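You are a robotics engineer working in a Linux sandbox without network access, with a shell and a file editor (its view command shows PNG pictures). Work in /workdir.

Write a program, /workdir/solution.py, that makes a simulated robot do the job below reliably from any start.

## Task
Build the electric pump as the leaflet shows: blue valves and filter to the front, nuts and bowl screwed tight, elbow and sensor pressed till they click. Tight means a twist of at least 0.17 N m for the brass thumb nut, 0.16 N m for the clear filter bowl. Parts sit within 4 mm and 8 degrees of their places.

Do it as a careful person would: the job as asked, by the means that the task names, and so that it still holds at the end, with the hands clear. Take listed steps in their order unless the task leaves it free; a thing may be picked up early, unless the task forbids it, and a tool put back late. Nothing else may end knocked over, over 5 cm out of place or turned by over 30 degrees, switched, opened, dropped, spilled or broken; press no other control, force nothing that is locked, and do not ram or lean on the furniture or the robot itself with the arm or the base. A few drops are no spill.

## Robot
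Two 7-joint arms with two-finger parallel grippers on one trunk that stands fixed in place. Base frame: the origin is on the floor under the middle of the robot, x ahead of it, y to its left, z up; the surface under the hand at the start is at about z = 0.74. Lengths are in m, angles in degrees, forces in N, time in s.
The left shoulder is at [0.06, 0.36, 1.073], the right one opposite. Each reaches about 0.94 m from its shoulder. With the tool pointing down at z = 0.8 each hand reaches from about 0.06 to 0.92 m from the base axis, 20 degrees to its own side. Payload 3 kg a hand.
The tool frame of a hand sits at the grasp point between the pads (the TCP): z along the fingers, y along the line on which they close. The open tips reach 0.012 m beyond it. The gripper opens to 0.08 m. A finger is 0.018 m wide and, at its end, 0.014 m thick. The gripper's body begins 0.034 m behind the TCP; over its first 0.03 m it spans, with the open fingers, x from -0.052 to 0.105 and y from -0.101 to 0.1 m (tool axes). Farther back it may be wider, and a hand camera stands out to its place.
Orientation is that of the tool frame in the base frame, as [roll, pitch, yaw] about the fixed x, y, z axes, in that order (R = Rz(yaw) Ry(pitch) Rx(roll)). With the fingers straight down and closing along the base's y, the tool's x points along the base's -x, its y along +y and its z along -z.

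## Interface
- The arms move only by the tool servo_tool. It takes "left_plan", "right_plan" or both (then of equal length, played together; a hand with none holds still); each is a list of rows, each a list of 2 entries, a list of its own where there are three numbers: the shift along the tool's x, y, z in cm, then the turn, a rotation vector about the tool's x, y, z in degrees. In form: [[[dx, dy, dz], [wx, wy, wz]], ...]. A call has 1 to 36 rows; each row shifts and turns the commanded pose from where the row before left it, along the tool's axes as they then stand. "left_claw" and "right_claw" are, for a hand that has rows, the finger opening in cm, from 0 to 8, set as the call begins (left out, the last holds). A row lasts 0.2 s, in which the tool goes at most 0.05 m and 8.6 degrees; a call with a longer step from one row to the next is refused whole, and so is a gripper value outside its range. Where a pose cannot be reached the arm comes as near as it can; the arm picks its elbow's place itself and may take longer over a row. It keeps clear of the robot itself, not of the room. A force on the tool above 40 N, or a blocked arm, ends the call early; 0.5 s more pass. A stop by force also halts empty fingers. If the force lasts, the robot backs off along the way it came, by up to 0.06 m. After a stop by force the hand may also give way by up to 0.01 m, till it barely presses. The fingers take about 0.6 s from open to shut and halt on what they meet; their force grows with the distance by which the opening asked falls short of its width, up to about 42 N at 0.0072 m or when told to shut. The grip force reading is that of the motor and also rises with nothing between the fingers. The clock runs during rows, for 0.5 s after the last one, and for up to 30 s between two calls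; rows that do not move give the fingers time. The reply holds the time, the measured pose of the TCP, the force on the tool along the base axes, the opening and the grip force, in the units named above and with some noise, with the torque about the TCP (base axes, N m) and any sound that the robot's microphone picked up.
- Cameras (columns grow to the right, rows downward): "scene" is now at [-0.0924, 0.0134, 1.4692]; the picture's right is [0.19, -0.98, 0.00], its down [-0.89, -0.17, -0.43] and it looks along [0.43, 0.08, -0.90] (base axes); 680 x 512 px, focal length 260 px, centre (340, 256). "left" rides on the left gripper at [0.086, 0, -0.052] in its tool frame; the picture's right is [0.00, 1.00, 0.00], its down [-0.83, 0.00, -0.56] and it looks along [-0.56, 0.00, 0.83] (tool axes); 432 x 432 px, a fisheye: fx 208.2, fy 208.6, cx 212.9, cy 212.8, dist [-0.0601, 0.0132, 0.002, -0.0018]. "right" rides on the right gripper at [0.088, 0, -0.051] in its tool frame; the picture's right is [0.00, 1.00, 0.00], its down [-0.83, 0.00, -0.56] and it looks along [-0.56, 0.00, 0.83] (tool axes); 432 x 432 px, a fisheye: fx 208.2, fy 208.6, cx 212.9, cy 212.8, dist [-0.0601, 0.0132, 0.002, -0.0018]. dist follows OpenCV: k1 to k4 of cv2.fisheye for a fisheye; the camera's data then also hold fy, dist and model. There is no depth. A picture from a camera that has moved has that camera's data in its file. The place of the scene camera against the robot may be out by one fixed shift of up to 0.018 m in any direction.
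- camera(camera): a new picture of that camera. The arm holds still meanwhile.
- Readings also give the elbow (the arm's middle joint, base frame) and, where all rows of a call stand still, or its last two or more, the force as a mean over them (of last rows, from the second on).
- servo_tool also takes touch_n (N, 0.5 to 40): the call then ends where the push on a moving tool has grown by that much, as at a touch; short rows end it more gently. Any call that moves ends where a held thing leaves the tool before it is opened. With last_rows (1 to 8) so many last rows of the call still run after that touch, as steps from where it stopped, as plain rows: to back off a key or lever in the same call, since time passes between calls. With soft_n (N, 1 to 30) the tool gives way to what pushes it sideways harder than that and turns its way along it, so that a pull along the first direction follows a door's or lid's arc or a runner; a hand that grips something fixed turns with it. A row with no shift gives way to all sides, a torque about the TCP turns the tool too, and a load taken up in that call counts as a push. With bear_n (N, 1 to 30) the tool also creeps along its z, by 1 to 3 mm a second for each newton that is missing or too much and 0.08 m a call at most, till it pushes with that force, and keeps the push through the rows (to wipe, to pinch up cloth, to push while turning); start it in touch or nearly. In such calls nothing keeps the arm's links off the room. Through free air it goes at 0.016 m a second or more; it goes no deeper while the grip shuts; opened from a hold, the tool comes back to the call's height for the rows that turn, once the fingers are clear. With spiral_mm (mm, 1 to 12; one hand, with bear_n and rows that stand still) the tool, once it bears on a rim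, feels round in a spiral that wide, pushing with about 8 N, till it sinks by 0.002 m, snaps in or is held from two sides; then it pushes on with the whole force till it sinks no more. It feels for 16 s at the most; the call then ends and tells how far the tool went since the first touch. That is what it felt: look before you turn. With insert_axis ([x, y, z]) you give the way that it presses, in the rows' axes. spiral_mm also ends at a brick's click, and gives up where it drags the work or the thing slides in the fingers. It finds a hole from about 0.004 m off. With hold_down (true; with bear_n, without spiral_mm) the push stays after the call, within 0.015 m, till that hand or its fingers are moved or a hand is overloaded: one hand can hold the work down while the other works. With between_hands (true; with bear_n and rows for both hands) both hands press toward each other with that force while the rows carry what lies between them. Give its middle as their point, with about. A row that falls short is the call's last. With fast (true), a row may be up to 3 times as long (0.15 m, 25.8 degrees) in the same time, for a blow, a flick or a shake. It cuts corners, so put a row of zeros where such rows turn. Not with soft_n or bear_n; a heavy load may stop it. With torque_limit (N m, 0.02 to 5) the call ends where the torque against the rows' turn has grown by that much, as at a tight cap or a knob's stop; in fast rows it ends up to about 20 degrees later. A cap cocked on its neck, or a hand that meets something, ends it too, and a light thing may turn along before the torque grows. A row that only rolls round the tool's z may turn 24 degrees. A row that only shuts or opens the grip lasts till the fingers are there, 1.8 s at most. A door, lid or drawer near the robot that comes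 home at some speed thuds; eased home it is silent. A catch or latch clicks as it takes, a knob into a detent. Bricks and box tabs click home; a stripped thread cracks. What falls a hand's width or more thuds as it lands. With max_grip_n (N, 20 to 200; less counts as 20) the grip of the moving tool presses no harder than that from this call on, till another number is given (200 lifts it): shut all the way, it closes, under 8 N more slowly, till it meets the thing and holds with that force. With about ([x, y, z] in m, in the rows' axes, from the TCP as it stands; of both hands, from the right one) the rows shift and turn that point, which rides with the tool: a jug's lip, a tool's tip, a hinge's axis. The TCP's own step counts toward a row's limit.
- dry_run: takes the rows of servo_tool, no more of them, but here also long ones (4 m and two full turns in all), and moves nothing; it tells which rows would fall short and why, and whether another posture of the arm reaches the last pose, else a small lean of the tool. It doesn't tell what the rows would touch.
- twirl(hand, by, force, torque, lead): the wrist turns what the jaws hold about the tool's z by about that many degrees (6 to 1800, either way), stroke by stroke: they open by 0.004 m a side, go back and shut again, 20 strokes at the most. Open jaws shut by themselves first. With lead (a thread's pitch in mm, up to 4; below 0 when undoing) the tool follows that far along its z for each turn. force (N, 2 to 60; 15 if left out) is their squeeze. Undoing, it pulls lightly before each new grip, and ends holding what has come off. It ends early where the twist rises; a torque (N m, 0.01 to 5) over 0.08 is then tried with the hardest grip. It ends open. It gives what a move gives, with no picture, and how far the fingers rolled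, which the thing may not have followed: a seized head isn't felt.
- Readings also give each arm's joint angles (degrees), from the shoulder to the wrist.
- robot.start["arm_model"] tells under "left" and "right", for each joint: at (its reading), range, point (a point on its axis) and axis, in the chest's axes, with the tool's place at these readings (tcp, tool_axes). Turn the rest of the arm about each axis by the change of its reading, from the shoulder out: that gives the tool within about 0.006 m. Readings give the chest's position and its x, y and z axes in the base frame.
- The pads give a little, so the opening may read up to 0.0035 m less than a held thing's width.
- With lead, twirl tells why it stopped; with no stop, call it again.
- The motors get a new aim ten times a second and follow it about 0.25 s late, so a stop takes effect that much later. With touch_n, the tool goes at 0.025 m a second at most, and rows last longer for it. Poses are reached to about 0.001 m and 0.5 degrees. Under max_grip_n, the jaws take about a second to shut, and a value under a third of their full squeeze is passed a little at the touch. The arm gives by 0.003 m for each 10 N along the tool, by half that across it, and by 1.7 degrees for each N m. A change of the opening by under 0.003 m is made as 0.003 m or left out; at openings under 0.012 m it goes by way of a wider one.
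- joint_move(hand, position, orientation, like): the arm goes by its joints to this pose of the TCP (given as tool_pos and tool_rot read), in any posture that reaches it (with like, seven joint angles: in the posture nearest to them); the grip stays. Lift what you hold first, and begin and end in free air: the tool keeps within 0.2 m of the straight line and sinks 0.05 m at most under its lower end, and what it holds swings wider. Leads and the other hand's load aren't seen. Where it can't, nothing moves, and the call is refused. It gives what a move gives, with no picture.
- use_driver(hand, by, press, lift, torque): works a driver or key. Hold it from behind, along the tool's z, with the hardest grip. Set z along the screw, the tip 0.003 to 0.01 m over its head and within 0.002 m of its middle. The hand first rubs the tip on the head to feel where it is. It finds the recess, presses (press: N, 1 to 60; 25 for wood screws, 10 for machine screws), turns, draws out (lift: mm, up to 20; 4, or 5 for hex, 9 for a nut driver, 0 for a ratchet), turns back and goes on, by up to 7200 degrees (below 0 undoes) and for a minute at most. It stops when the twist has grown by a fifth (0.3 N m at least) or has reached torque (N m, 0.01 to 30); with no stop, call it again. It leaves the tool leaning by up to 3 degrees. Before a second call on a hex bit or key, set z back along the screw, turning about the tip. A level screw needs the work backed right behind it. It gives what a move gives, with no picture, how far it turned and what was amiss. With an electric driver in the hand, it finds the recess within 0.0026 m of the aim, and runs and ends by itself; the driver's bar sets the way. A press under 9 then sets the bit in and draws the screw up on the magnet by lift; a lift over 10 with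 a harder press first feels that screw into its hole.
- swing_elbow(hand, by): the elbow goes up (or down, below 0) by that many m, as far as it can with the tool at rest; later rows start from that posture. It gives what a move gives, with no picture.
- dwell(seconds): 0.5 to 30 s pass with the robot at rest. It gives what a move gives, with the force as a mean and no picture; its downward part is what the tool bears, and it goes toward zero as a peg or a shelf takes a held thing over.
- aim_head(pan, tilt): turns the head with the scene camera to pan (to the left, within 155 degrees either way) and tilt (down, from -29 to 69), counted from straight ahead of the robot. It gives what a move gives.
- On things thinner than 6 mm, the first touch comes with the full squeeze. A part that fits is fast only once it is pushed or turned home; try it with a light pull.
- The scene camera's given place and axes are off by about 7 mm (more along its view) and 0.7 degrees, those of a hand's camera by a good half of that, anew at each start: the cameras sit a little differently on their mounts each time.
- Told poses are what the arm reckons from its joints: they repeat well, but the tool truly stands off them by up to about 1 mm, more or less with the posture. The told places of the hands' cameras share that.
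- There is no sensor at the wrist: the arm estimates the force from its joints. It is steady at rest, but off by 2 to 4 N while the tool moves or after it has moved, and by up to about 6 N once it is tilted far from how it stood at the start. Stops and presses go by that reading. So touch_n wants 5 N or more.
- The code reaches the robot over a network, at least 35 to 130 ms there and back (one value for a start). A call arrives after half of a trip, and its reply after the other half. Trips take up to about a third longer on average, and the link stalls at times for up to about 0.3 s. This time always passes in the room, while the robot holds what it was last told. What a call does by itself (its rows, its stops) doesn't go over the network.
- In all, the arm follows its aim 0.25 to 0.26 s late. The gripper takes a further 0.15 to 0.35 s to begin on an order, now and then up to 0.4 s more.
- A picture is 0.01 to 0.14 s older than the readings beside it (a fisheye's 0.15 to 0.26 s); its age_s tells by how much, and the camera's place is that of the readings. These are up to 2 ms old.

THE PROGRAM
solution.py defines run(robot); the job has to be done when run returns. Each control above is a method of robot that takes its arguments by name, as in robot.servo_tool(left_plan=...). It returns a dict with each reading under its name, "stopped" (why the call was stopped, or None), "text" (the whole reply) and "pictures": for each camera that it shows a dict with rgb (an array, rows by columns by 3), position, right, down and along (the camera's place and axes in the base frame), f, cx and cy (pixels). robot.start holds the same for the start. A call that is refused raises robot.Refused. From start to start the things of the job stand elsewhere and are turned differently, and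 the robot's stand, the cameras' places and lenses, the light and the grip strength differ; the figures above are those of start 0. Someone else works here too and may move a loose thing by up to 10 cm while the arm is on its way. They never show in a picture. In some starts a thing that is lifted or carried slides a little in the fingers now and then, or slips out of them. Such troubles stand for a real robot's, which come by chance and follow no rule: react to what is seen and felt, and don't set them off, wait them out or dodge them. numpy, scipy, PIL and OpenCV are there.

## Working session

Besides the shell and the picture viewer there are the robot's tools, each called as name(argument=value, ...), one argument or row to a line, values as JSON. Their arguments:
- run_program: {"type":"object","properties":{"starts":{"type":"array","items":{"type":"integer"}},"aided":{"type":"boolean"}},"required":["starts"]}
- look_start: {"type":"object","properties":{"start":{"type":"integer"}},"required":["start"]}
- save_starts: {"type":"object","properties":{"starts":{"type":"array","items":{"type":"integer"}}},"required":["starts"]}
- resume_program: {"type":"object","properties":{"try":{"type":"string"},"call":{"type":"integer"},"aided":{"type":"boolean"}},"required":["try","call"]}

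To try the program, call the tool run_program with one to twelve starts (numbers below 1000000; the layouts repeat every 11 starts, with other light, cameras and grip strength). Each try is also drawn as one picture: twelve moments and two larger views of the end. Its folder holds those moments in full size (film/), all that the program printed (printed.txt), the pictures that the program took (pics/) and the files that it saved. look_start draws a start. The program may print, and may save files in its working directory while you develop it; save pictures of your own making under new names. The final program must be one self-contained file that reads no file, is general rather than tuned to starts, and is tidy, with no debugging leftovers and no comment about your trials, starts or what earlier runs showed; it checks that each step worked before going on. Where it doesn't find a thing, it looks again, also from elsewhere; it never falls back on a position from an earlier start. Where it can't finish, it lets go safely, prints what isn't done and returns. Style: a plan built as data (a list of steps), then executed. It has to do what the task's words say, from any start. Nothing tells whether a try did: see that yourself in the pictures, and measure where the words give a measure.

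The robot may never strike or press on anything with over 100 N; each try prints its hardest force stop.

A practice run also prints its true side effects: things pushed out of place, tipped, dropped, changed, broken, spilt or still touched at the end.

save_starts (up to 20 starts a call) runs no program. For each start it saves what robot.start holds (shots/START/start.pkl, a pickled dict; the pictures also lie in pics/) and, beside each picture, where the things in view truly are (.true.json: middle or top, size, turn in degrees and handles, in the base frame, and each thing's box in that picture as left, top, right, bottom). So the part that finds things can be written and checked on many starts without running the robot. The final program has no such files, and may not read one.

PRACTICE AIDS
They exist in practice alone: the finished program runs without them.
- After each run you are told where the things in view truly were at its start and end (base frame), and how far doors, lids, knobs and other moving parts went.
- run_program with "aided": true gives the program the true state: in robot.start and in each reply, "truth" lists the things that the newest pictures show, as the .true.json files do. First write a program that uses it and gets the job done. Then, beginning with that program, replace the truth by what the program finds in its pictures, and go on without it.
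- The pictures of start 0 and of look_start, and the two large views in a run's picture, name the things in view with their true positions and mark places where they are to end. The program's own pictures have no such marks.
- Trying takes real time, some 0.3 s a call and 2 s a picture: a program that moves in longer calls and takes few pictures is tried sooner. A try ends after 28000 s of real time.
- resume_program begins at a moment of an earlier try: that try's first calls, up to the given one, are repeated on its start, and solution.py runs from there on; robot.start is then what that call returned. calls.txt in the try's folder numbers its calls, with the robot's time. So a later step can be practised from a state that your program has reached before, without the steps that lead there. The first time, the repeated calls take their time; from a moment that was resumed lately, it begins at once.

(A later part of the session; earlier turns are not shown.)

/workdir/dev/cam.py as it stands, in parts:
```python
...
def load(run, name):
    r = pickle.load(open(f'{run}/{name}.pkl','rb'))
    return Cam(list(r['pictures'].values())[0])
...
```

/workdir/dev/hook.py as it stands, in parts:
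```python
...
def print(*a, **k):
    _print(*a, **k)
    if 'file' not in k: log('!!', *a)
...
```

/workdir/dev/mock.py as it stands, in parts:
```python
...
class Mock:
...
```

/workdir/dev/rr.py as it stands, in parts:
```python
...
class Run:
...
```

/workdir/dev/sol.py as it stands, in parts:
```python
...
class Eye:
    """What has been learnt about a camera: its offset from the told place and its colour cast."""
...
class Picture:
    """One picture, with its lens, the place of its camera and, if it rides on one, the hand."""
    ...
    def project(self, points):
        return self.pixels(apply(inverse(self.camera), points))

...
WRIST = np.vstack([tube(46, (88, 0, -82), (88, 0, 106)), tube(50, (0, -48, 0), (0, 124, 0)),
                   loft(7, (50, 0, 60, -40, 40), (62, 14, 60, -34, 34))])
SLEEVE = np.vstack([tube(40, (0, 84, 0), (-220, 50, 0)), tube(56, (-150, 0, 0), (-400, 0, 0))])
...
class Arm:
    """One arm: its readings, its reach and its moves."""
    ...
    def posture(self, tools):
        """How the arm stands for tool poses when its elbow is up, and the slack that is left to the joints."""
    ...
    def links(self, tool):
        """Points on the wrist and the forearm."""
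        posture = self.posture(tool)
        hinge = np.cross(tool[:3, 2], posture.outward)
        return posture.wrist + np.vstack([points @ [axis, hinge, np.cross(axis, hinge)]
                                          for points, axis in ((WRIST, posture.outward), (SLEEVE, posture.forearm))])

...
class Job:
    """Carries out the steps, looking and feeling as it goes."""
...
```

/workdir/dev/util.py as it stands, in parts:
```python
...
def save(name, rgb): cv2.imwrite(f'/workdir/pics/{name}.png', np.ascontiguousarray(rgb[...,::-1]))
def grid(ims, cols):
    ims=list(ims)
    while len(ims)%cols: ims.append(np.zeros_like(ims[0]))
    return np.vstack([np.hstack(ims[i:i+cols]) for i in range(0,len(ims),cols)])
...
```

View /workdir/runs/025_start451/film.png

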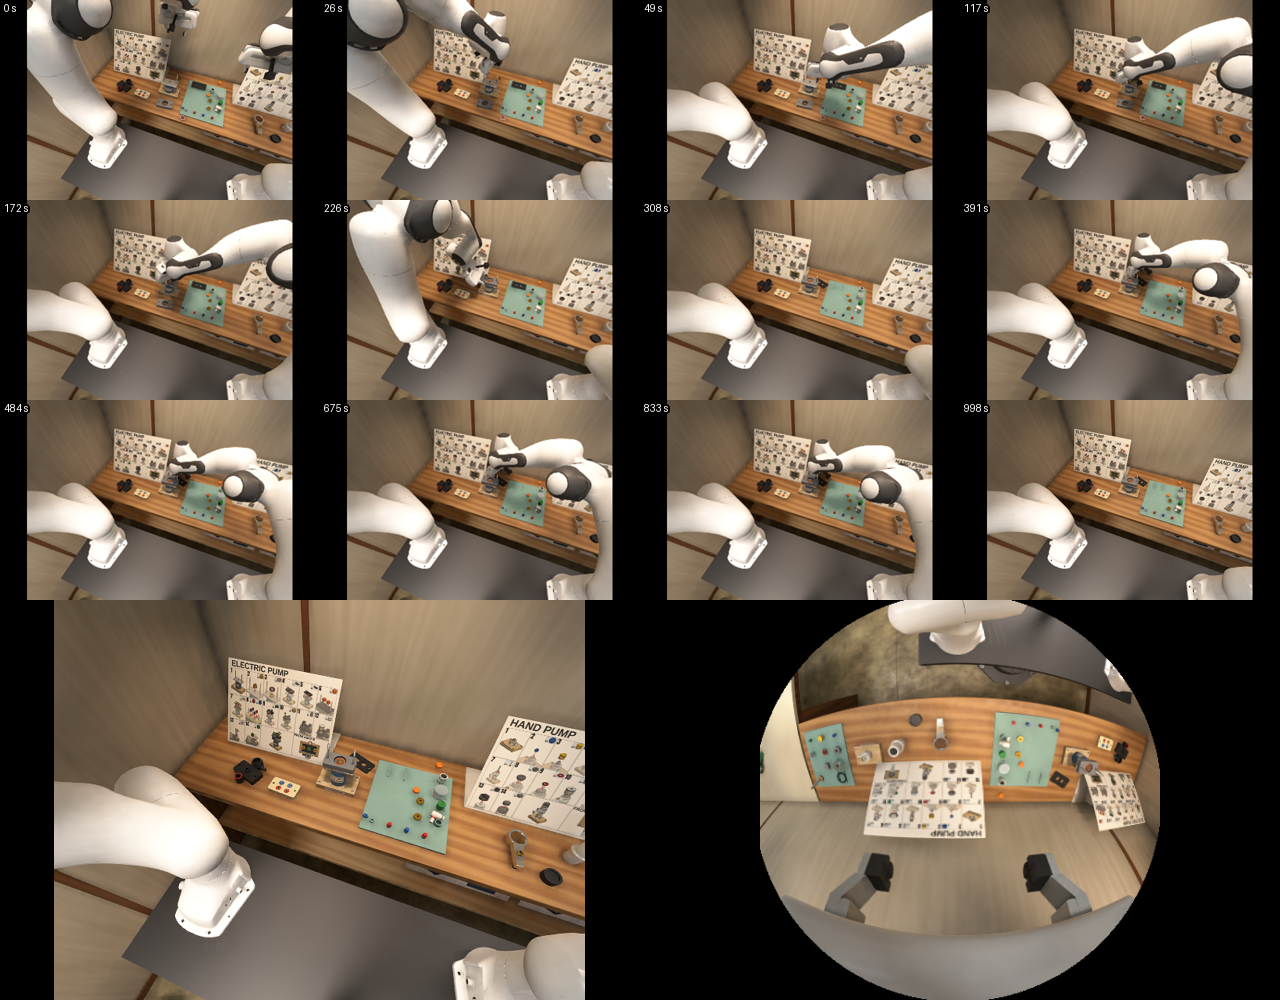

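```bash
cd /workdir/dev; export OMP_NUM_THREADS=1 OPENBLAS_NUM_THREADS=1; ls ../runs/025_start451/film; cat > t_y.py <<'E'
from rr import *
import mock
rob=mock.Mock(0); job=Job(rob); r=Run('025_start451'); a=job.arms[1]
d=json.load(open(r.dir+'/pics/000_scene.json')); 
f=[f for f in sorted(glob.glob(r.dir+'/film/*.png')) if '484s' in f][0]
im=cv2.imread(f)[...,::-1].copy(); print(im.shape)
d['rgb']=im; p=Picture(d,Eye())
ns=[n for n in r.meta if r.meta[n]['hand']=='right']
ts={int(l.split()[0]):float(l.split()[1]) for l in open(r.dir+'/calls.txt') if l[0].isdigit()}
n=min(ns,key=lambda n:abs(ts[n]-484)); print(n,ts[n],[(k,ts[k]) for k in range(n-3,n+4)])
tool=r.meta[n]['tool']
uv=p.project(a.links(tool)); s=4; x0,y0=250,100
crop=cv2.resize(im[y0:y0+170,x0:x0+260],None,fx=s,fy=s,interpolation=cv2.INTER_CUBIC); o=crop.copy()
for x,y in uv[::3]: cv2.circle(o,(int((x+.5-x0)*s),int((y+.5-y0)*s)),1,(255,0,255),-1)
po=a.posture(tool)
for q in (po.wrist,po.elbow,tool[:3,3]):
    x,y=p.project(q[None])[0]; cv2.circle(o,(int((x+.5-x0)*s),int((y+.5-y0)*s)),5,(0,255,0),-1)
save('armfit',np.vstack([crop,o])[::1])
E
python3 t_y.py
```

```text
00_0s.png
01_26s.png
02_49s.png
03_117s.png
04_172s.png
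05_226s.png
06_308s.png
07_391s.png
08_484s.png
09_675s.png
10_833s.png
11_998s.png
(400, 640, 3)
187 491.4 [(184, 483.6), (185, 485.8), (186, 491.3), (187, 491.4), (188, 493.2), (189, 495.8), (190, 498.5)]
```

View /workdir/pics/armfit.png

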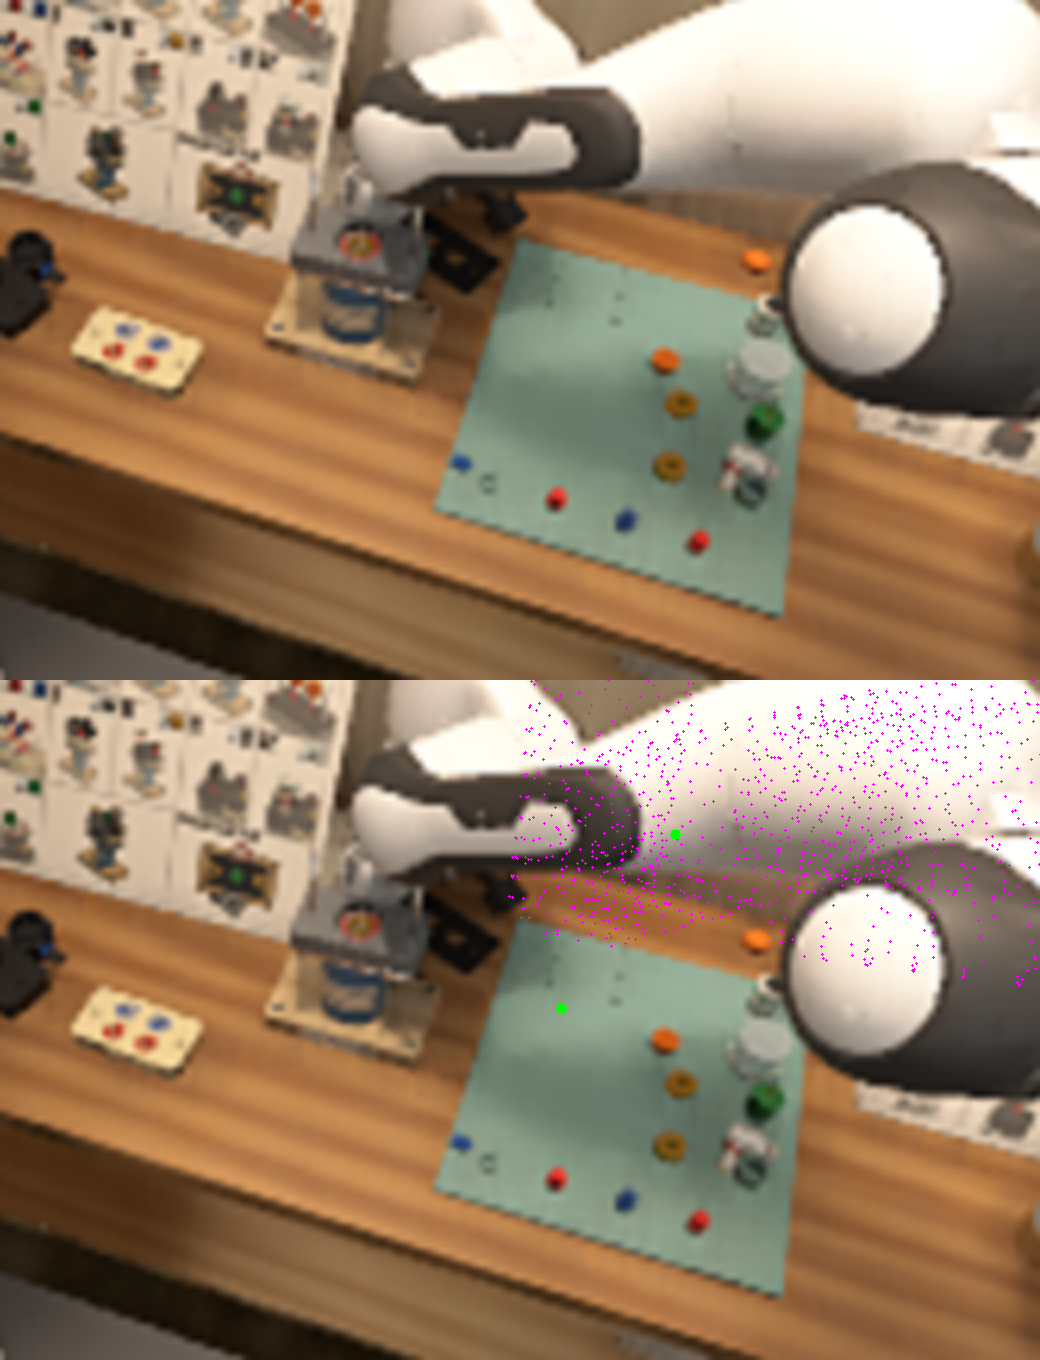

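```bash
cd /workdir/dev; export OMP_NUM_THREADS=1 OPENBLAS_NUM_THREADS=1; cat > t_y.py <<'E'
from rr import *
outs=[]
for s in sorted(glob.glob('/workdir/shots/*/start.pkl'))[:2]:
    st=pickle.load(open(s,'rb'))
    class R: start=st
    p=Picture(st['pictures']['scene'],Eye()); o=p.rgb.copy(); raw=p.rgb.copy()
    for h,c in (('left',(255,0,255)),('right',(0,255,255))):
        a=Arm(R,h)
        m=st['arm_model'][h]; pts=(np.array(m['point'])+st['chest position'])*1000; ax=np.array(m['axis'])
        po=a.posture(a.tool); hinge=np.cross(a.tool[:3,2],po.outward)
        print(h,'joint6 axis',ax[5],'hinge',hinge,'q',st[h+'_joint angles'],'wrist',po.wrist,pts[5])
        for x,y in p.project(a.links(a.tool))[::6]: cv2.circle(o,(int(x),int(y)),1,c,-1)
    outs+=[raw[:300],o[:300]]
save('armfit',grid(outs,2))
E
python3 t_y.py
```

```text
left joint6 axis [ 0.36  0.93 -0.  ] hinge [-0.36 -0.93  0.  ] q [16.0, -2.2, 5.3, 114.4, 0.2, 67.8, 21.3] wrist [ 485.66  193.6  1323.1 ] [ 485.8  193.4 1323.1]
right joint6 axis [-0.19  0.98  0.  ] hinge [ 0.23 -0.97  0.  ] q [6.2, -26.6, 6.0, 133.0, 2.8, 73.5, 10.8] wrist [ 376.35 -285.18 1361.8 ] [ 375.6 -281.3 1362. ]Traceback (most recent call last):
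  File "/workdir/dev/t_y.py", line 12, in <module>
    for x,y in p.project(a.links(a.tool))[::6]: cv2.circle(o,(int(x),int(y)),1,c,-1)
                                                ~~~~~~~~~~^^^^^^^^^^^^^^^^^^^^^^^^^^
cv2.error: OpenCV(4.12.0) :-1: error: (-5:Bad argument) in function 'circle'
> Overload resolution failed:
>  - Can't parse 'center'. Sequence item with index 0 has a wrong type
>  - Can't parse 'center'. Sequence item with index 0 has a wrong type
```

View /workdir/pics/armfit.png

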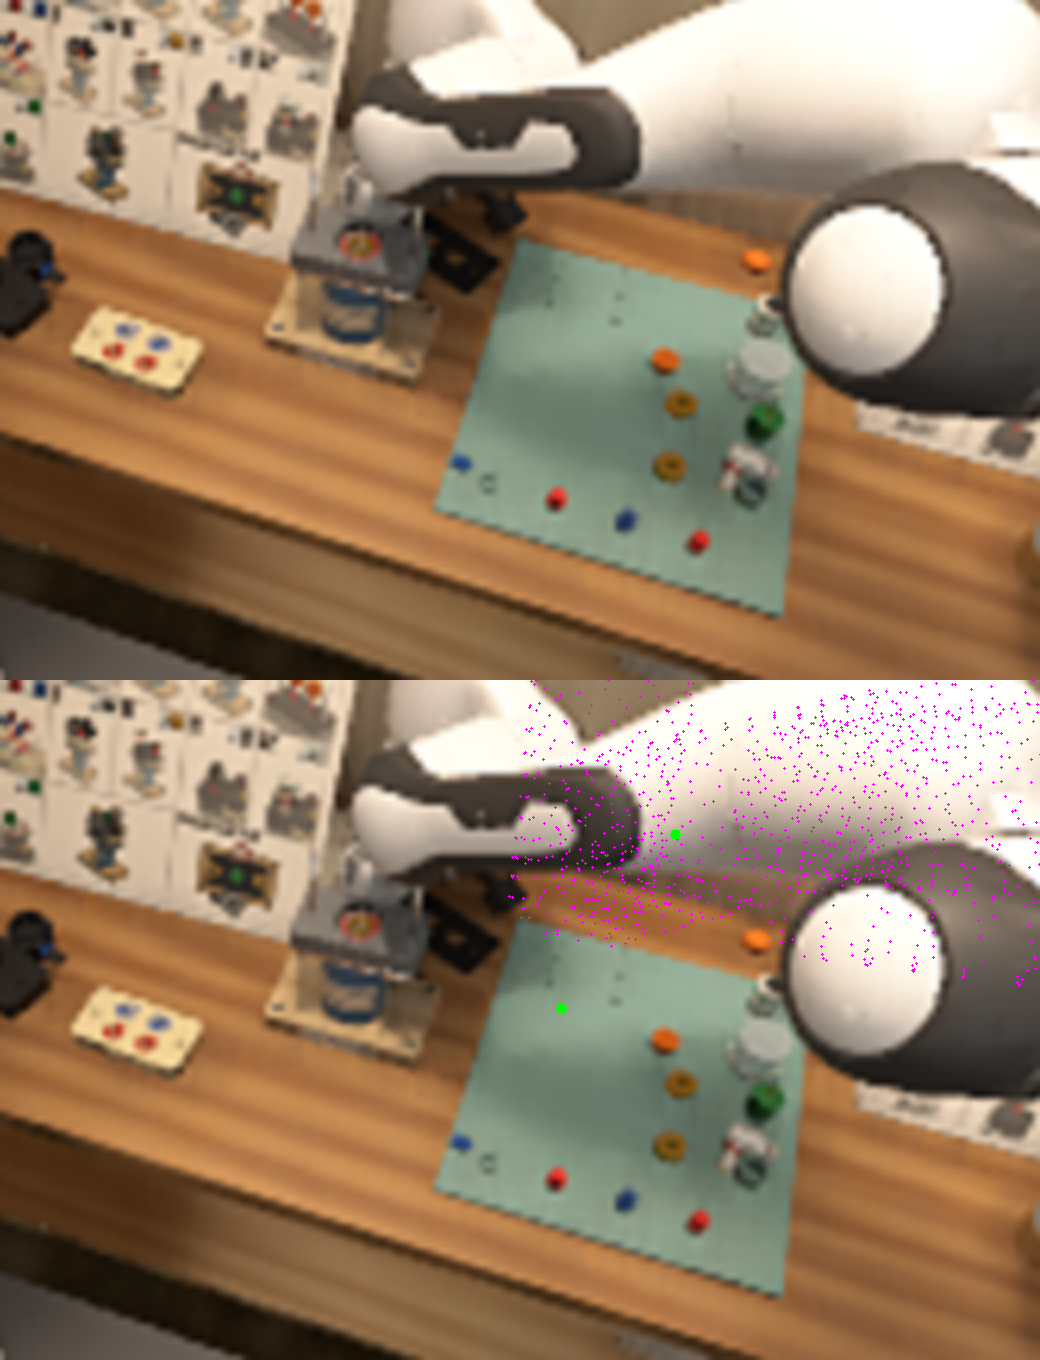

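```bash
cd /workdir/dev; export OMP_NUM_THREADS=1 OPENBLAS_NUM_THREADS=1; cat > t_y.py <<'E'
from rr import *
import mock
rob=mock.Mock(0); job=Job(rob); r=Run('025_start451'); a=job.arms[1]
d=json.load(open(r.dir+'/pics/000_scene.json')); sc=cv2.imread(r.dir+'/pics/000_scene.png')
f0=cv2.imread(r.dir+'/film/00_0s.png'); print(sc.shape,f0.shape,d['f'],d['cx'],d['cy'])
d['rgb']=sc[...,::-1].copy(); p=Picture(d,Eye())
k=400/512
outs=[]
tool=r.meta[187]['tool'].copy(); tool[2,3]=764
im=cv2.imread(r.dir+'/film/08_484s.png')[...,::-1].copy(); s=3; x0,y0=250,40
crop=cv2.resize(im[y0:y0+170,x0:x0+220],None,fx=s,fy=s,interpolation=cv2.INTER_CUBIC)
po=a.posture(tool)
for sign in (1,-1):
    o=crop.copy(); hinge=sign*np.cross(tool[:3,2],po.outward)
    L=po.wrist+np.vstack([pts@[ax,hinge,sign*np.cross(ax,hinge)] for pts,ax in ((WRIST,po.outward),(SLEEVE,po.forearm))])
    uv=(p.project(L)-(340,256))*k+(320,200)
    for x,y in uv[::3]: cv2.circle(o,(int((x+.5-x0)*s),int((y+.5-y0)*s)),1,(255,0,255),-1)
    outs.append(o)
im=cv2.imread(r.dir+'/film/01_26s.png')[...,::-1].copy(); outs.append(cv2.resize(im[0:170,200:420],None,fx=s,fy=s,interpolation=cv2.INTER_CUBIC)); outs.append(crop)
save('armfit2',grid(outs,2))
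E
python3 t_y.py
```

```text
(512, 680, 3) (400, 640, 3) 332.9 340.0 256.0
```

View /workdir/pics/armfit2.png

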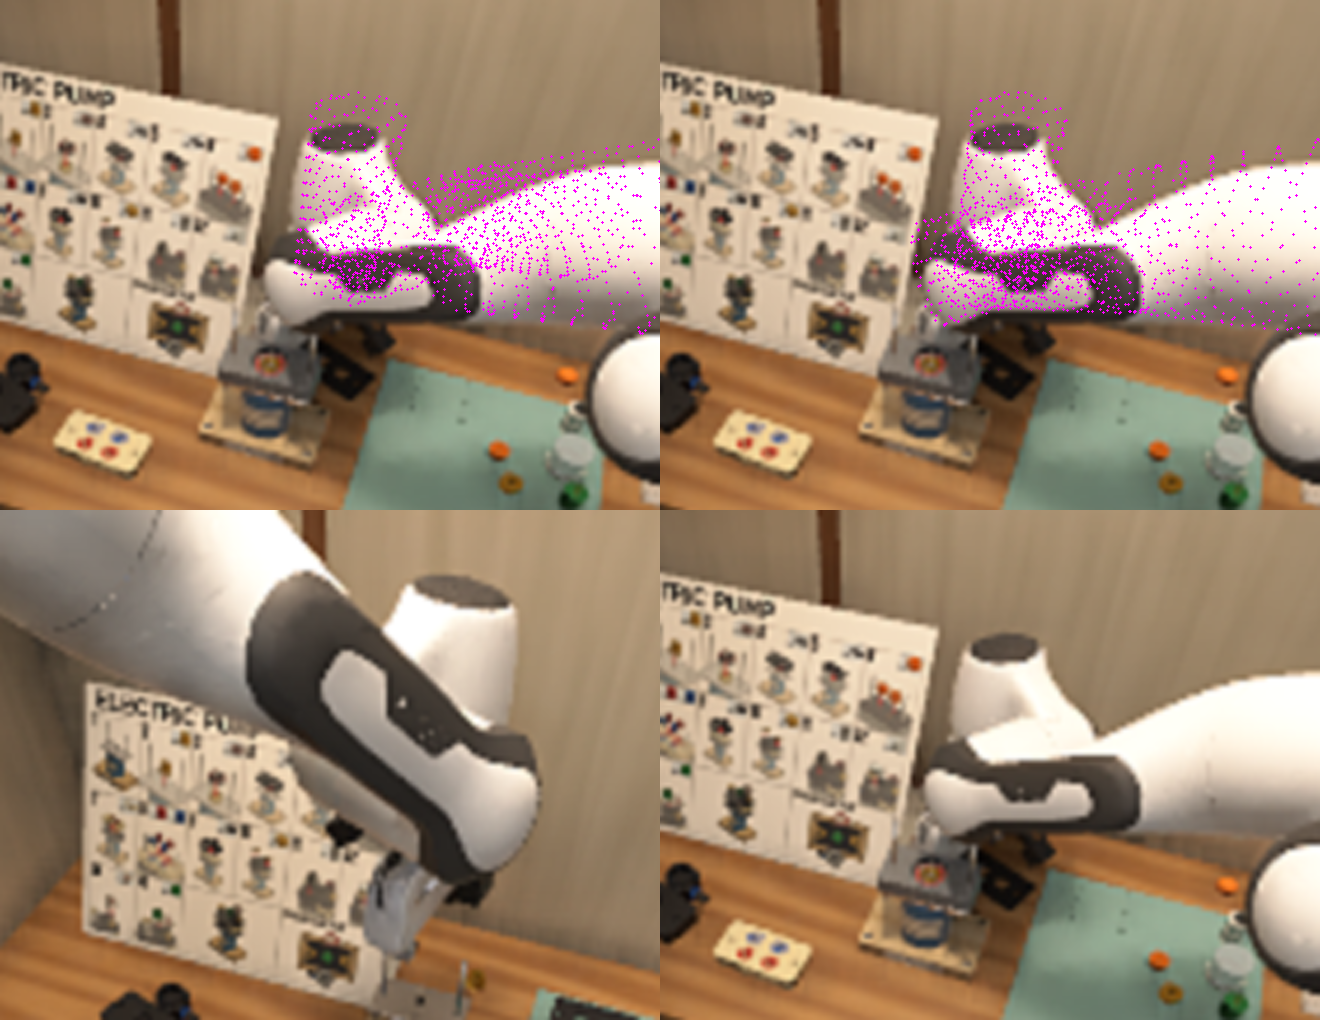

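```bash
cd /workdir; wc -l src/*.py; cat src/e_arm.py
```

```text
   253 src/a_geometry.py
   156 src/b_models.py
   267 src/c_vision.py
   181 src/c_vision2.py
   122 src/d_room.py
   182 src/e_arm.py
   197 src/f_grasp.py
   155 src/g_bench.py
   213 src/h_plan.py
   575 src/i_job.py
  2301 total


# ---------------------------------------------------------------- arms

UPPER_ARM, FOREARM, FOREARM_CRANK, WRIST_OFFSET, HAND_LENGTH = 326.6, 392.8, 12.1, 88, 207
ROW_SHIFT, ROW_TURN, ROWS_PER_CALL = 45, 8, 36
TRAVEL_HEIGHT, ARM_ROOM = 50, 5
STILL = [[0, 0, 0], [0, 0, 0]]
# Where a hand waits, seen from its shoulder, and the joint angles that it is to have there.
PARKING, PARKING_JOINTS = (275, 0, 305), (0, -39, 0, 108, 0, 111, 0)


def row_between(a, b):
    step = inverse(a) @ b
    return [(step[:3, 3] / 10).tolist(), rotvec(step).tolist()]


Posture = collections.namedtuple("Posture", "slack wrist outward forearm elbow twist")


class Arm:
    """One arm: its readings, its reach and its moves."""

    def __init__(self, robot, name):
        self.robot, self.name, self.eye = robot, name, Eye()
        model = robot.start["arm_model"][name]
        self.shoulder = (np.array(model["point"][0]) + robot.start["chest position"]) * 1000
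        sense = -np.sign(np.dot(model["axis"][6], model["tool_axes"][2]))
        self.twist_range = sorted(sense * np.array(model["range"][6]))
        self.parking = shift(self.shoulder + PARKING) @ DOWN
        self.latched, self.setbacks = False, []
        self.read(robot.start)

    def read(self, reply):
        self.tool = shift(np.array(reply[self.name + "_tool_pos"]) * 1000)
        self.tool[:3, :3] = Rotation.from_euler("xyz", reply[self.name + "_tool_rot"], degrees=True).as_matrix()
        self.opening = reply[self.name + "_width"] * 1000
        self.elbow = np.array(reply[self.name + "_elbow"]) * 1000
        self.upper_twist = reply[self.name + "_joint angles"][2]
        return self.hear(reply)

    def hear(self, reply):
        """Keeps track of whether the last sound was that of a part snapping in or of one popping out."""
        snap, pop = (str(reply.get("heard")).rfind(sound) for sound in ("snap", "pop"))
        self.latched = self.latched if snap == pop else snap > pop
        return reply

    def look(self):
        reply = self.hear(self.robot.camera(camera=self.name))
        return Picture(reply["pictures"][self.name], self.eye, self.tool, self.opening)

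    def posture(self, tools):
        """How the arm stands for tool poses when its elbow is up, and the slack that is left to the joints."""
        x, z = tools[..., :3, 0], tools[..., :3, 2]
        flange = tools[..., :3, 3] - HAND_LENGTH * z
        forearm = unit(flange - self.shoulder)
        for _ in range(6):
            outward = unit(forearm - z * (forearm * z).sum(-1, keepdims=True))
            wrist = flange - WRIST_OFFSET * outward
            span = np.linalg.norm(wrist - self.shoulder, axis=-1, keepdims=True)
            line = (wrist - self.shoulder) / span
            up = unit(Z - line * line[..., 2:])
            slope = np.arccos(np.clip((FOREARM ** 2 + span ** 2 - UPPER_ARM ** 2) / (2 * FOREARM * span), -1, 1))
            forearm = line * np.cos(slope + np.radians(FOREARM_CRANK)) - up * np.sin(slope + np.radians(FOREARM_CRANK))
        elbow = wrist - FOREARM * (line * np.cos(slope) - up * np.sin(slope))
        low, high = self.twist_range
        middle = (low + high) / 2
        twist = np.degrees(np.arctan2((np.cross(outward, x) * z).sum(-1), -(outward * x).sum(-1)))
        twist = (twist - middle + 180) % 360 - 180 + middle
        bend = angle_between(forearm, z)
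        roll = angle_between(np.cross(forearm, z), np.cross(line, -up))
        to_other_shoulder = np.linalg.norm(wrist - self.shoulder * (1, -1, 1), axis=-1)
        slack = np.min([UPPER_ARM + FOREARM - 4 - span[..., 0], span[..., 0] - 260, to_other_shoulder - 240,
                        bend - 10, 165 - bend, 120 - roll, twist - low - 6, high - 6 - twist], axis=0)
        return Posture(slack, wrist, outward, forearm, elbow, twist)

    def slack(self, tools):
        return self.posture(tools).slack

    def askew(self):
        """Whether the joints have strayed far from the posture that is reckoned with."""
        return abs(self.upper_twist) > 65 or self.posture(self.tool).elbow[2] - self.elbow[2] > 60

    def straighten(self):
        """Goes by the joints to the parking place and its posture."""
        angles = Rotation.from_matrix(self.parking[:3, :3]).as_euler("xyz", degrees=True)
        with contextlib.suppress(self.robot.Refused):
            self.read(self.robot.joint_move(hand=self.name, position=(self.parking[:3, 3] / 1000).tolist(),
                                            orientation=angles.tolist(), like=list(PARKING_JOINTS)))

    def unease(self, tools, slack):
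        """The cost of tool poses near the joints' limits, and of those like one with which something has gone wrong."""
        alike = [(np.linalg.norm(tools[:, :3, 3] - p[:3, 3], axis=1) < 25) & ((tools[:, :3, :3] * p[:3, :3]).sum((1, 2)) > 2.7)
                 for p in self.setbacks]
        return np.where(slack > 0, 0.1 * np.maximum(0, 15 - slack) + 2 * np.sum(alike, axis=0), np.inf)

    def links(self, tool):
        """Points on the wrist and the forearm."""
        posture = self.posture(tool)
        hinge = np.cross(tool[:3, 2], posture.outward)
        return posture.wrist + np.vstack([points @ [axis, hinge, np.cross(axis, hinge)]
                                          for points, axis in ((WRIST, posture.outward), (SLEEVE, posture.forearm))])

    def between(self, a, b, step=ROW_SHIFT, angle=ROW_TURN):
        """The poses on the way from a to b.  A long way turns as the last joint allows."""
        leans = [swing(-Z, p[:3, 2]) for p in (a, b)]
        spins = [heading(-(inverse(lean) @ p)[:3, 0]) for lean, p in zip(leans, (a, b))]
        bearings = [heading(p[:3, 3] - self.shoulder) for p in (a, b)]
        short = swerve(a, b) < 20 and abs(bearings[1] - bearings[0]) < 20
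        wanted = 0 if short else np.diff(self.posture(np.array([a, b])).twist + bearings)[0]
        spin = (spins[1] - spins[0] - wanted + 180) % 360 - 180 + wanted
        first, last = rotvec(leans[0]), rotvec(leans[1])
        n = int(max(distance(a, b) / step, (abs(spin) + np.linalg.norm(last - first)) / angle)) + 1
        return [shift(a[:3, 3] + t * (b[:3, 3] - a[:3, 3])) @ turn(first + t * (last - first))
                @ turn(Z, spins[0] + t * spin) @ DOWN for t in np.arange(1, n + 1) / n]

    def servo(self, rows, opening=None, **options):
        options[self.name + "_plan"] = rows
        if opening is not None:
            options[self.name + "_claw"] = float(np.clip(opening, 0, 80)) / 10
        return self.read(self.robot.servo_tool(**options))

    def bear(self, rows, force, **options):
        """Plays the rows while pushing straight down; tells why it stopped, or None."""
        return self.servo(rows, bear_n=force, insert_axis=(-self.tool[2, :3]).tolist(), **options)["stopped"]

    def follow(self, poses, **options):
        """Moves through the poses; tells why it stopped, or None."""
        while poses:
            poses = self.between(self.tool, poses[0], ROW_SHIFT + 4, ROW_TURN + 0.5) + poses[1:]
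            way, poses = [self.tool] + poses[:ROWS_PER_CALL], poses[ROWS_PER_CALL:]
            stopped = self.servo([row_between(a, b) for a, b in zip(way, way[1:])], **options)["stopped"]
            if stopped:
                return stopped
            if distance(self.tool, way[-1]) > 15 or swerve(self.tool, way[-1]) > 4:
                return "the arm fell short"
        return None

    def move(self, goal, step=ROW_SHIFT, **options):
        return self.follow(self.between(self.tool, goal, step), **options)

    def above(self, pose, height):
        """The pose raised by the height, or by as much of it as is in reach."""
        poses = np.array([raised(pose, lift) for lift in np.linspace(0, height, 8)])
        slack = self.slack(poses)
        return poses[np.minimum.accumulate(slack) >= min(0, slack[0])][-1]

    def route(self, goal, terrain, points):
        """A way up, across and down to the goal that keeps the points (tool frame) clear; None if there is none."""
        def clear(poses, margin, points=points):
            return all(apply(p, points)[:, 2].min() > terrain.table + TRAVEL_HEIGHT and terrain.keeps(margin, points, p).all()
                       and terrain.keeps(max(margin, ARM_ROOM), self.links(p)).all() for p in poses)

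        def exits(pose, margin):
            """Places straight above the pose, each with the next clear place from there, which lies nearer by a wall."""
            column = np.array([raised(pose, lift) for lift in range(0, 300, 15)])
            column = column[np.minimum.accumulate(self.slack(column)) > floor]
            roomy = points[terrain.keeps(margin, points, column[-1])]
            for corner in column if len(roomy) else ():
                ahead = itertools.takewhile(lambda p: clear([p], margin, roomy), (shift(-x * X) @ corner for x in range(0, 60, 8)))
                yield from itertools.islice(((corner, p) for p in ahead if clear([p], margin)), 1)

        start = self.tool
        floor = min(0, self.slack(start), self.slack(goal)) - 2
        toward = unit(((start + goal)[:3, 3] / 2 - self.shoulder) * (1, 1, 0))
        for margin in (14, 8, 5, 2):
            ends = [list(exits(pose, margin)) for pose in (start, goal)]
            for detour, level in itertools.product((False, True), np.arange(780, 1150, 25)) if all(ends) else ():
                (up, first), (down, last) = (min(end, key=lambda pair: abs(pair[0][2, 3] - level)) for end in ends)
                stops = [first, last]
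                if detour:
                    middle = self.between(first, last, 15)
                    spin = turn(Z, heading(-middle[len(middle) // 2][:3, 0]))
                    stops.insert(1, shift(*(self.shoulder + 540 * toward)[:2], level) @ spin @ DOWN)
                pairs = list(zip(stops, stops[1:]))
                legs = [self.between(start, up, 25), *(self.between(a, b) for a, b in pairs), self.between(down, goal, 25)]
                if (self.slack(np.vstack(legs)).min() > floor and clear(np.vstack(legs[1:-1]), margin)
                        and all(clear(self.between(a, b, margin + 2, margin / 3), margin) for a, b in pairs)):
                    legs[1:1] = [self.between(up, first, 15)] * (distance(up, first) > 1)
                    legs[-1:-1] = [self.between(last, down, 15)] * (distance(last, down) > 1)
                    return [pose for leg in legs for pose in leg + leg[-1:] * (len(leg) > 1)]
        return None
```

```bash
cd /workdir; cat src/f_grasp.py
```

```text
# ---------------------------------------------------------------- choosing a grasp

@dataclass(frozen=True)
class Grips:
    """The ways to hold a kind of part: tool poses in the part's frame, widths and costs."""
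    poses: np.ndarray
    widths: np.ndarray
    costs: np.ndarray


@functools.cache
def grips_of(kind):
    poses, widths, costs = [], [], []
    for hold in kind.holds:
        low, high = hold.z
        line = np.linspace(low, high, 25)
        spots = np.array([(x, 0, z) for z in line for x in np.linspace(-0.5, 0.5, 31 if hold.length else 1) * hold.length])
        heights = np.linspace(low - 4, high + 5.5, min(14, int(high - low + 9.5) + 1))
        asides = (0, -10, 10, -22, 22, -36, 36) if hold.length > 50 else (0, -3, 3, -6, 6, -7.5, 7.5)
        closings = [c + half for c in hold.closing for half in (0, 180)] if hold.closing else [90]
        for closing in closings:
            frame = shift(*hold.at, 0) @ turn(Z, closing - 90)
            near = np.vstack([fingers(hold.width + 0.6), PALM[::5]])
            for height, aside, tilt in itertools.product(heights, asides, range(-180, 180, 10)):
                pad = shift(aside, 0, height) @ turn(Y, tilt) @ DOWN
                touched = spots[np.abs(apply(inverse(pad), spots)).max(1) < PAD_HALF]
                overlap = np.ptp(touched[:, 2]) if len(touched) else 0
                pose = frame @ pad @ shift(0, 0, -PAD_MIDDLE)
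                if overlap >= min(4.5, 0.55 * (high - low)) and not kind.shape.meets(apply(pose, near)):
                    poses.append(pose)
                    widths.append(hold.width)
                    costs.append(hold.cost + 0.35 * max(0, min(high - low, 11) - overlap) + abs(aside) * (0.1 if hold.length > 50 else 0.27)
                                 + 0.05 * abs(height - (low + high) / 2) + 0.01 * abs(closing - closings[0]) % 1.8)
    return Grips(np.array(poses), np.array(widths), np.array(costs))


def likenesses(kind, pose):
    """The poses that look the same as this one."""
    if kind.turns:
        spins = np.arange(kind.turns) * 360 / kind.turns
    else:
        spins = heading(pose[2, :2]) + np.arange(0, 360, 10)
    same = [pose @ turn(Z, spin) for spin in spins]
    if kind.two_faced:
        same += [p @ shift(kind.shape.centre) @ turn(X, 180) @ shift(-kind.shape.centre) for p in same]
    return np.array(same)


def nearest_likeness(kind, pose, other):
    """Of the poses that look like the first, the one that is turned least against the other."""
    same = likenesses(kind, pose)
    best = same[(same[:, :3, :3] * other[:3, :3]).sum((1, 2)).argmax()]
    return best if kind.turns else best @ turn(Z, heading((inverse(best) @ other)[:3, 0]))


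STEEPEST = 90
TAKING_GAP, LEAVING_GAP, TWIRLING_GAP = 6, 4, 16
HOVER = 55


class Station:
    """What it costs an arm to have a part in its fingers at one place, for every grip.

    A quick estimate is made for all grips at once; the room for the whole hand is only
    measured for those that come into question.  Where the part is to be screwed on by the
    length of a thread, the tool has to stand on its axis and needs room all round.
    """

    def __init__(self, arm, grips, poses, terrain, gap=TAKING_GAP, lift=HOVER, extra=0, thread=0):
        self.arm, self.grips, self.poses, self.terrain, self.gap, self.thread = arm, grips, poses, terrain, gap, thread
        self.known = {}
        self.costs = np.full((len(grips.costs), len(poses)), np.inf)
        downward = -grips.poses[:, :3, 2] @ poses[:, 2, :3].T
        slant = np.abs(grips.poses[:, :3, 1] @ poses[:, 2, :3].T)
        allowed = (downward >= np.cos(np.radians(3 if thread else STEEPEST + 1))) & (slant < 0.25)
        if thread:
            allowed &= np.linalg.norm(grips.poses[:, :2, 3], axis=1, keepdims=True) < 2.5
        for width in np.unique(grips.widths):
            for pairs in batches(np.argwhere(allowed & (grips.widths == width)[:, None])):
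                tools = poses[pairs[:, 1]] @ grips.poses[pairs[:, 0]]
                keep = terrain.may_fit(outposts(width + gap), tools)
                (g, p), tools = pairs[keep].T, tools[keep]
                slack = np.min([arm.slack(raised(tools, up)) for up in (0, lift / 2, lift)], axis=0)
                lean = np.degrees(np.arccos(np.minimum(downward[g, p], 1)))
                self.costs[g, p] = lean / 30 + (lean / 35) ** 2 + 10 * slant[g, p] + arm.unease(tools, slack)
        self.costs += extra

    def best(self, grip):
        """The cost and the part's pose for the best use of a grip."""
        if grip not in self.known:
            best = np.inf, None
            width = self.grips.widths[grip]
            points = hand(width, width + self.gap)
            if self.thread:
                sweep = [apply(shift(0, 0, self.thread) @ turn(Z, spin), fingers(width + TWIRLING_GAP)) for spin in range(0, 180, 20)]
                points = np.vstack([points, *sweep])
            for p in np.argsort(self.costs[grip]):
                if self.costs[grip, p] >= best[0]:
                    break
                tool = self.poses[p] @ self.grips.poses[grip]
                room = min(self.terrain.room(points, tool), self.terrain.room(PALM, tool) - 1)
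                arm_room = self.terrain.room(self.arm.links(tool)) if room > 0 else 0
                if arm_room >= ARM_ROOM:
                    cost = self.costs[grip, p] + 2.5 / room + 4 / self.terrain.room(PALM, tool) + 28 / arm_room - 2
                    best = min(best, (cost, self.poses[p]), key=lambda b: b[0])
            self.known[grip] = best
        return self.known[grip]


@dataclass
class Transfer:
    """One arm takes a part that has the pose start and lets go of it at the pose end, which may be the seat of a step."""
    cost: float
    arm: Arm
    grip: np.ndarray
    width: float
    start: np.ndarray
    end: np.ndarray
    step: object = None


def link(sources, targets, limit=np.inf, step=None):
    """The best transfer under the limit between the stations, which are listed arm by arm, or None."""
    grips, best = sources[0].grips, None
    bounds = np.array([grips.costs + a.costs.min(1) + b.costs.min(1) + 1 for a, b in zip(sources, targets)])
    for side, grip in zip(*np.unravel_index(np.argsort(bounds, axis=None), bounds.shape)):
        source, target = sources[side], targets[side]
        if bounds[side, grip] >= limit:
            break
        taking, start = source.best(grip)
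        if grips.costs[grip] + taking + target.costs[grip].min() < limit:
            leaving, end = target.best(grip)
            cost = grips.costs[grip] + taking + leaving
            if cost < limit:
                limit, best = cost, Transfer(cost, source.arm, grips.poses[grip], grips.widths[grip], start, end, step)
    return best


@dataclass
class Slide:
    """One arm sets a fingertip on a part and draws it along the way."""
    cost: float
    arm: Arm
    tool: np.ndarray
    way: np.ndarray
    opening: float = 0


def fingertip_on(points, angles, opening):
    """Poses of the hand, tilted, slanted and spun by the angles, whose lowest corner rests on the points."""
    tools = np.tile(np.eye(4), (len(points), 1, 1))
    tools[:, :3, :3] = Rotation.from_euler("yxz", angles, degrees=True).as_matrix() @ DOWN[:3, :3]
    corners = np.array([(x, side * (opening / 2 + 13), FINGER_TIP) for x in (-8, 8) for side in (-1, 1)])
    lowest = corners[(tools[:, 2, :3] @ corners.T).argmin(1)]
    tools[:, :3, 3] = points - np.einsum("nij,nj->ni", tools[:, :3, :3], lowest)
    return tools


def touch_points(part, way):
    """The points on top of a part on which a fingertip may draw it, and the one at which it would be least apt to tip."""
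    shape = part.kind.shape
    skin = apply(part.pose, shape.skin[:, :3])
    top = skin[skin[:, 2] > skin[:, 2].max() - 3]
    depth = np.min([s.gap(apply(inverse(part.pose), top - 4 * Z)) for s in shape.solids], axis=0)
    foot = np.ptp(skin[skin[:, 2] < skin[:, 2].min() + 1] @ unit(way)) / 2
    behind = np.clip(0.6 * np.ptp(skin[:, 2]) - 0.7 * foot, 0, 0.55 * foot)
    return top[depth <= np.median(depth) + 0.1], part.centre - behind * unit(way)


def find_slide(arm, opening, part, way, terrain):
    """The best slide along the way that a random search turns up, or None.  A slide with little room or slack costs much."""
    top, ideal = touch_points(part, way)
    random, points, found = np.random.default_rng(0), hand(opening), []
    stops = np.array([shift(way * t) for t in np.linspace(0, 1, 2 + int(np.linalg.norm(way) / 15))])
    tries = np.c_[random.uniform((-70, -50, 0), (70, 50, 360), (30000, 3)), top[random.integers(len(top), size=30000)]]
    for spread in (6, 4, 3, 3, 2, 2, 1, 0):
        tools = fingertip_on(tries[:, 3:], tries[:, :3], opening)
        slack = np.min([arm.slack(move @ tools) for move in (stops[0], stops[-1], shift(0, 0, HOVER))], axis=0)
        costs = (np.hypot(*tries.T[:2]) / 12 + arm.unease(tools, slack + 3 * spread + 2) + np.maximum(0, 4 - slack)
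                 + 5 * np.linalg.norm((tries[:, 3:] - ideal)[:, :2], axis=1) / part.kind.shape.radius)
        order = np.argsort(costs)[:np.isfinite(costs).sum()]
        for move in (stops[0], stops[-1]):
            order = order[terrain.may_fit(outposts(opening), move @ tools[order])]
        for i in np.r_[order[:50], random.permutation(order[50:])[:150]]:
            poses = stops @ tools[i]
            bodies = np.vstack([apply(pose, points) for pose in poses]), np.vstack([arm.links(pose) for pose in poses])
            faults = sum((~terrain.keeps(2, body)).sum() for body in bodies) + max(0, -1 - slack[i])
            room = 2 if faults else min(terrain.room(bodies[0]) + 1, terrain.room(bodies[1]))
            found.append((costs[i] + 60 / room + 5 * np.sqrt(faults), faults, tries[i], tools[i]))
        found = sorted(found, key=lambda f: f[0])[:20]
        if not found or spread < 4 and found[0][1] > 150:
            return None
        tries = np.repeat([f[2] for f in found], 60, axis=0) + random.normal(0, spread, (60 * len(found), 6))
        tries[:, 3:] = top[np.linalg.norm(tries[:, None, 3:] - top, axis=2).argmin(1)]
    return next((Slide(cost, arm, tool, way, opening) for cost, faults, _, tool in found if not faults), None)
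```

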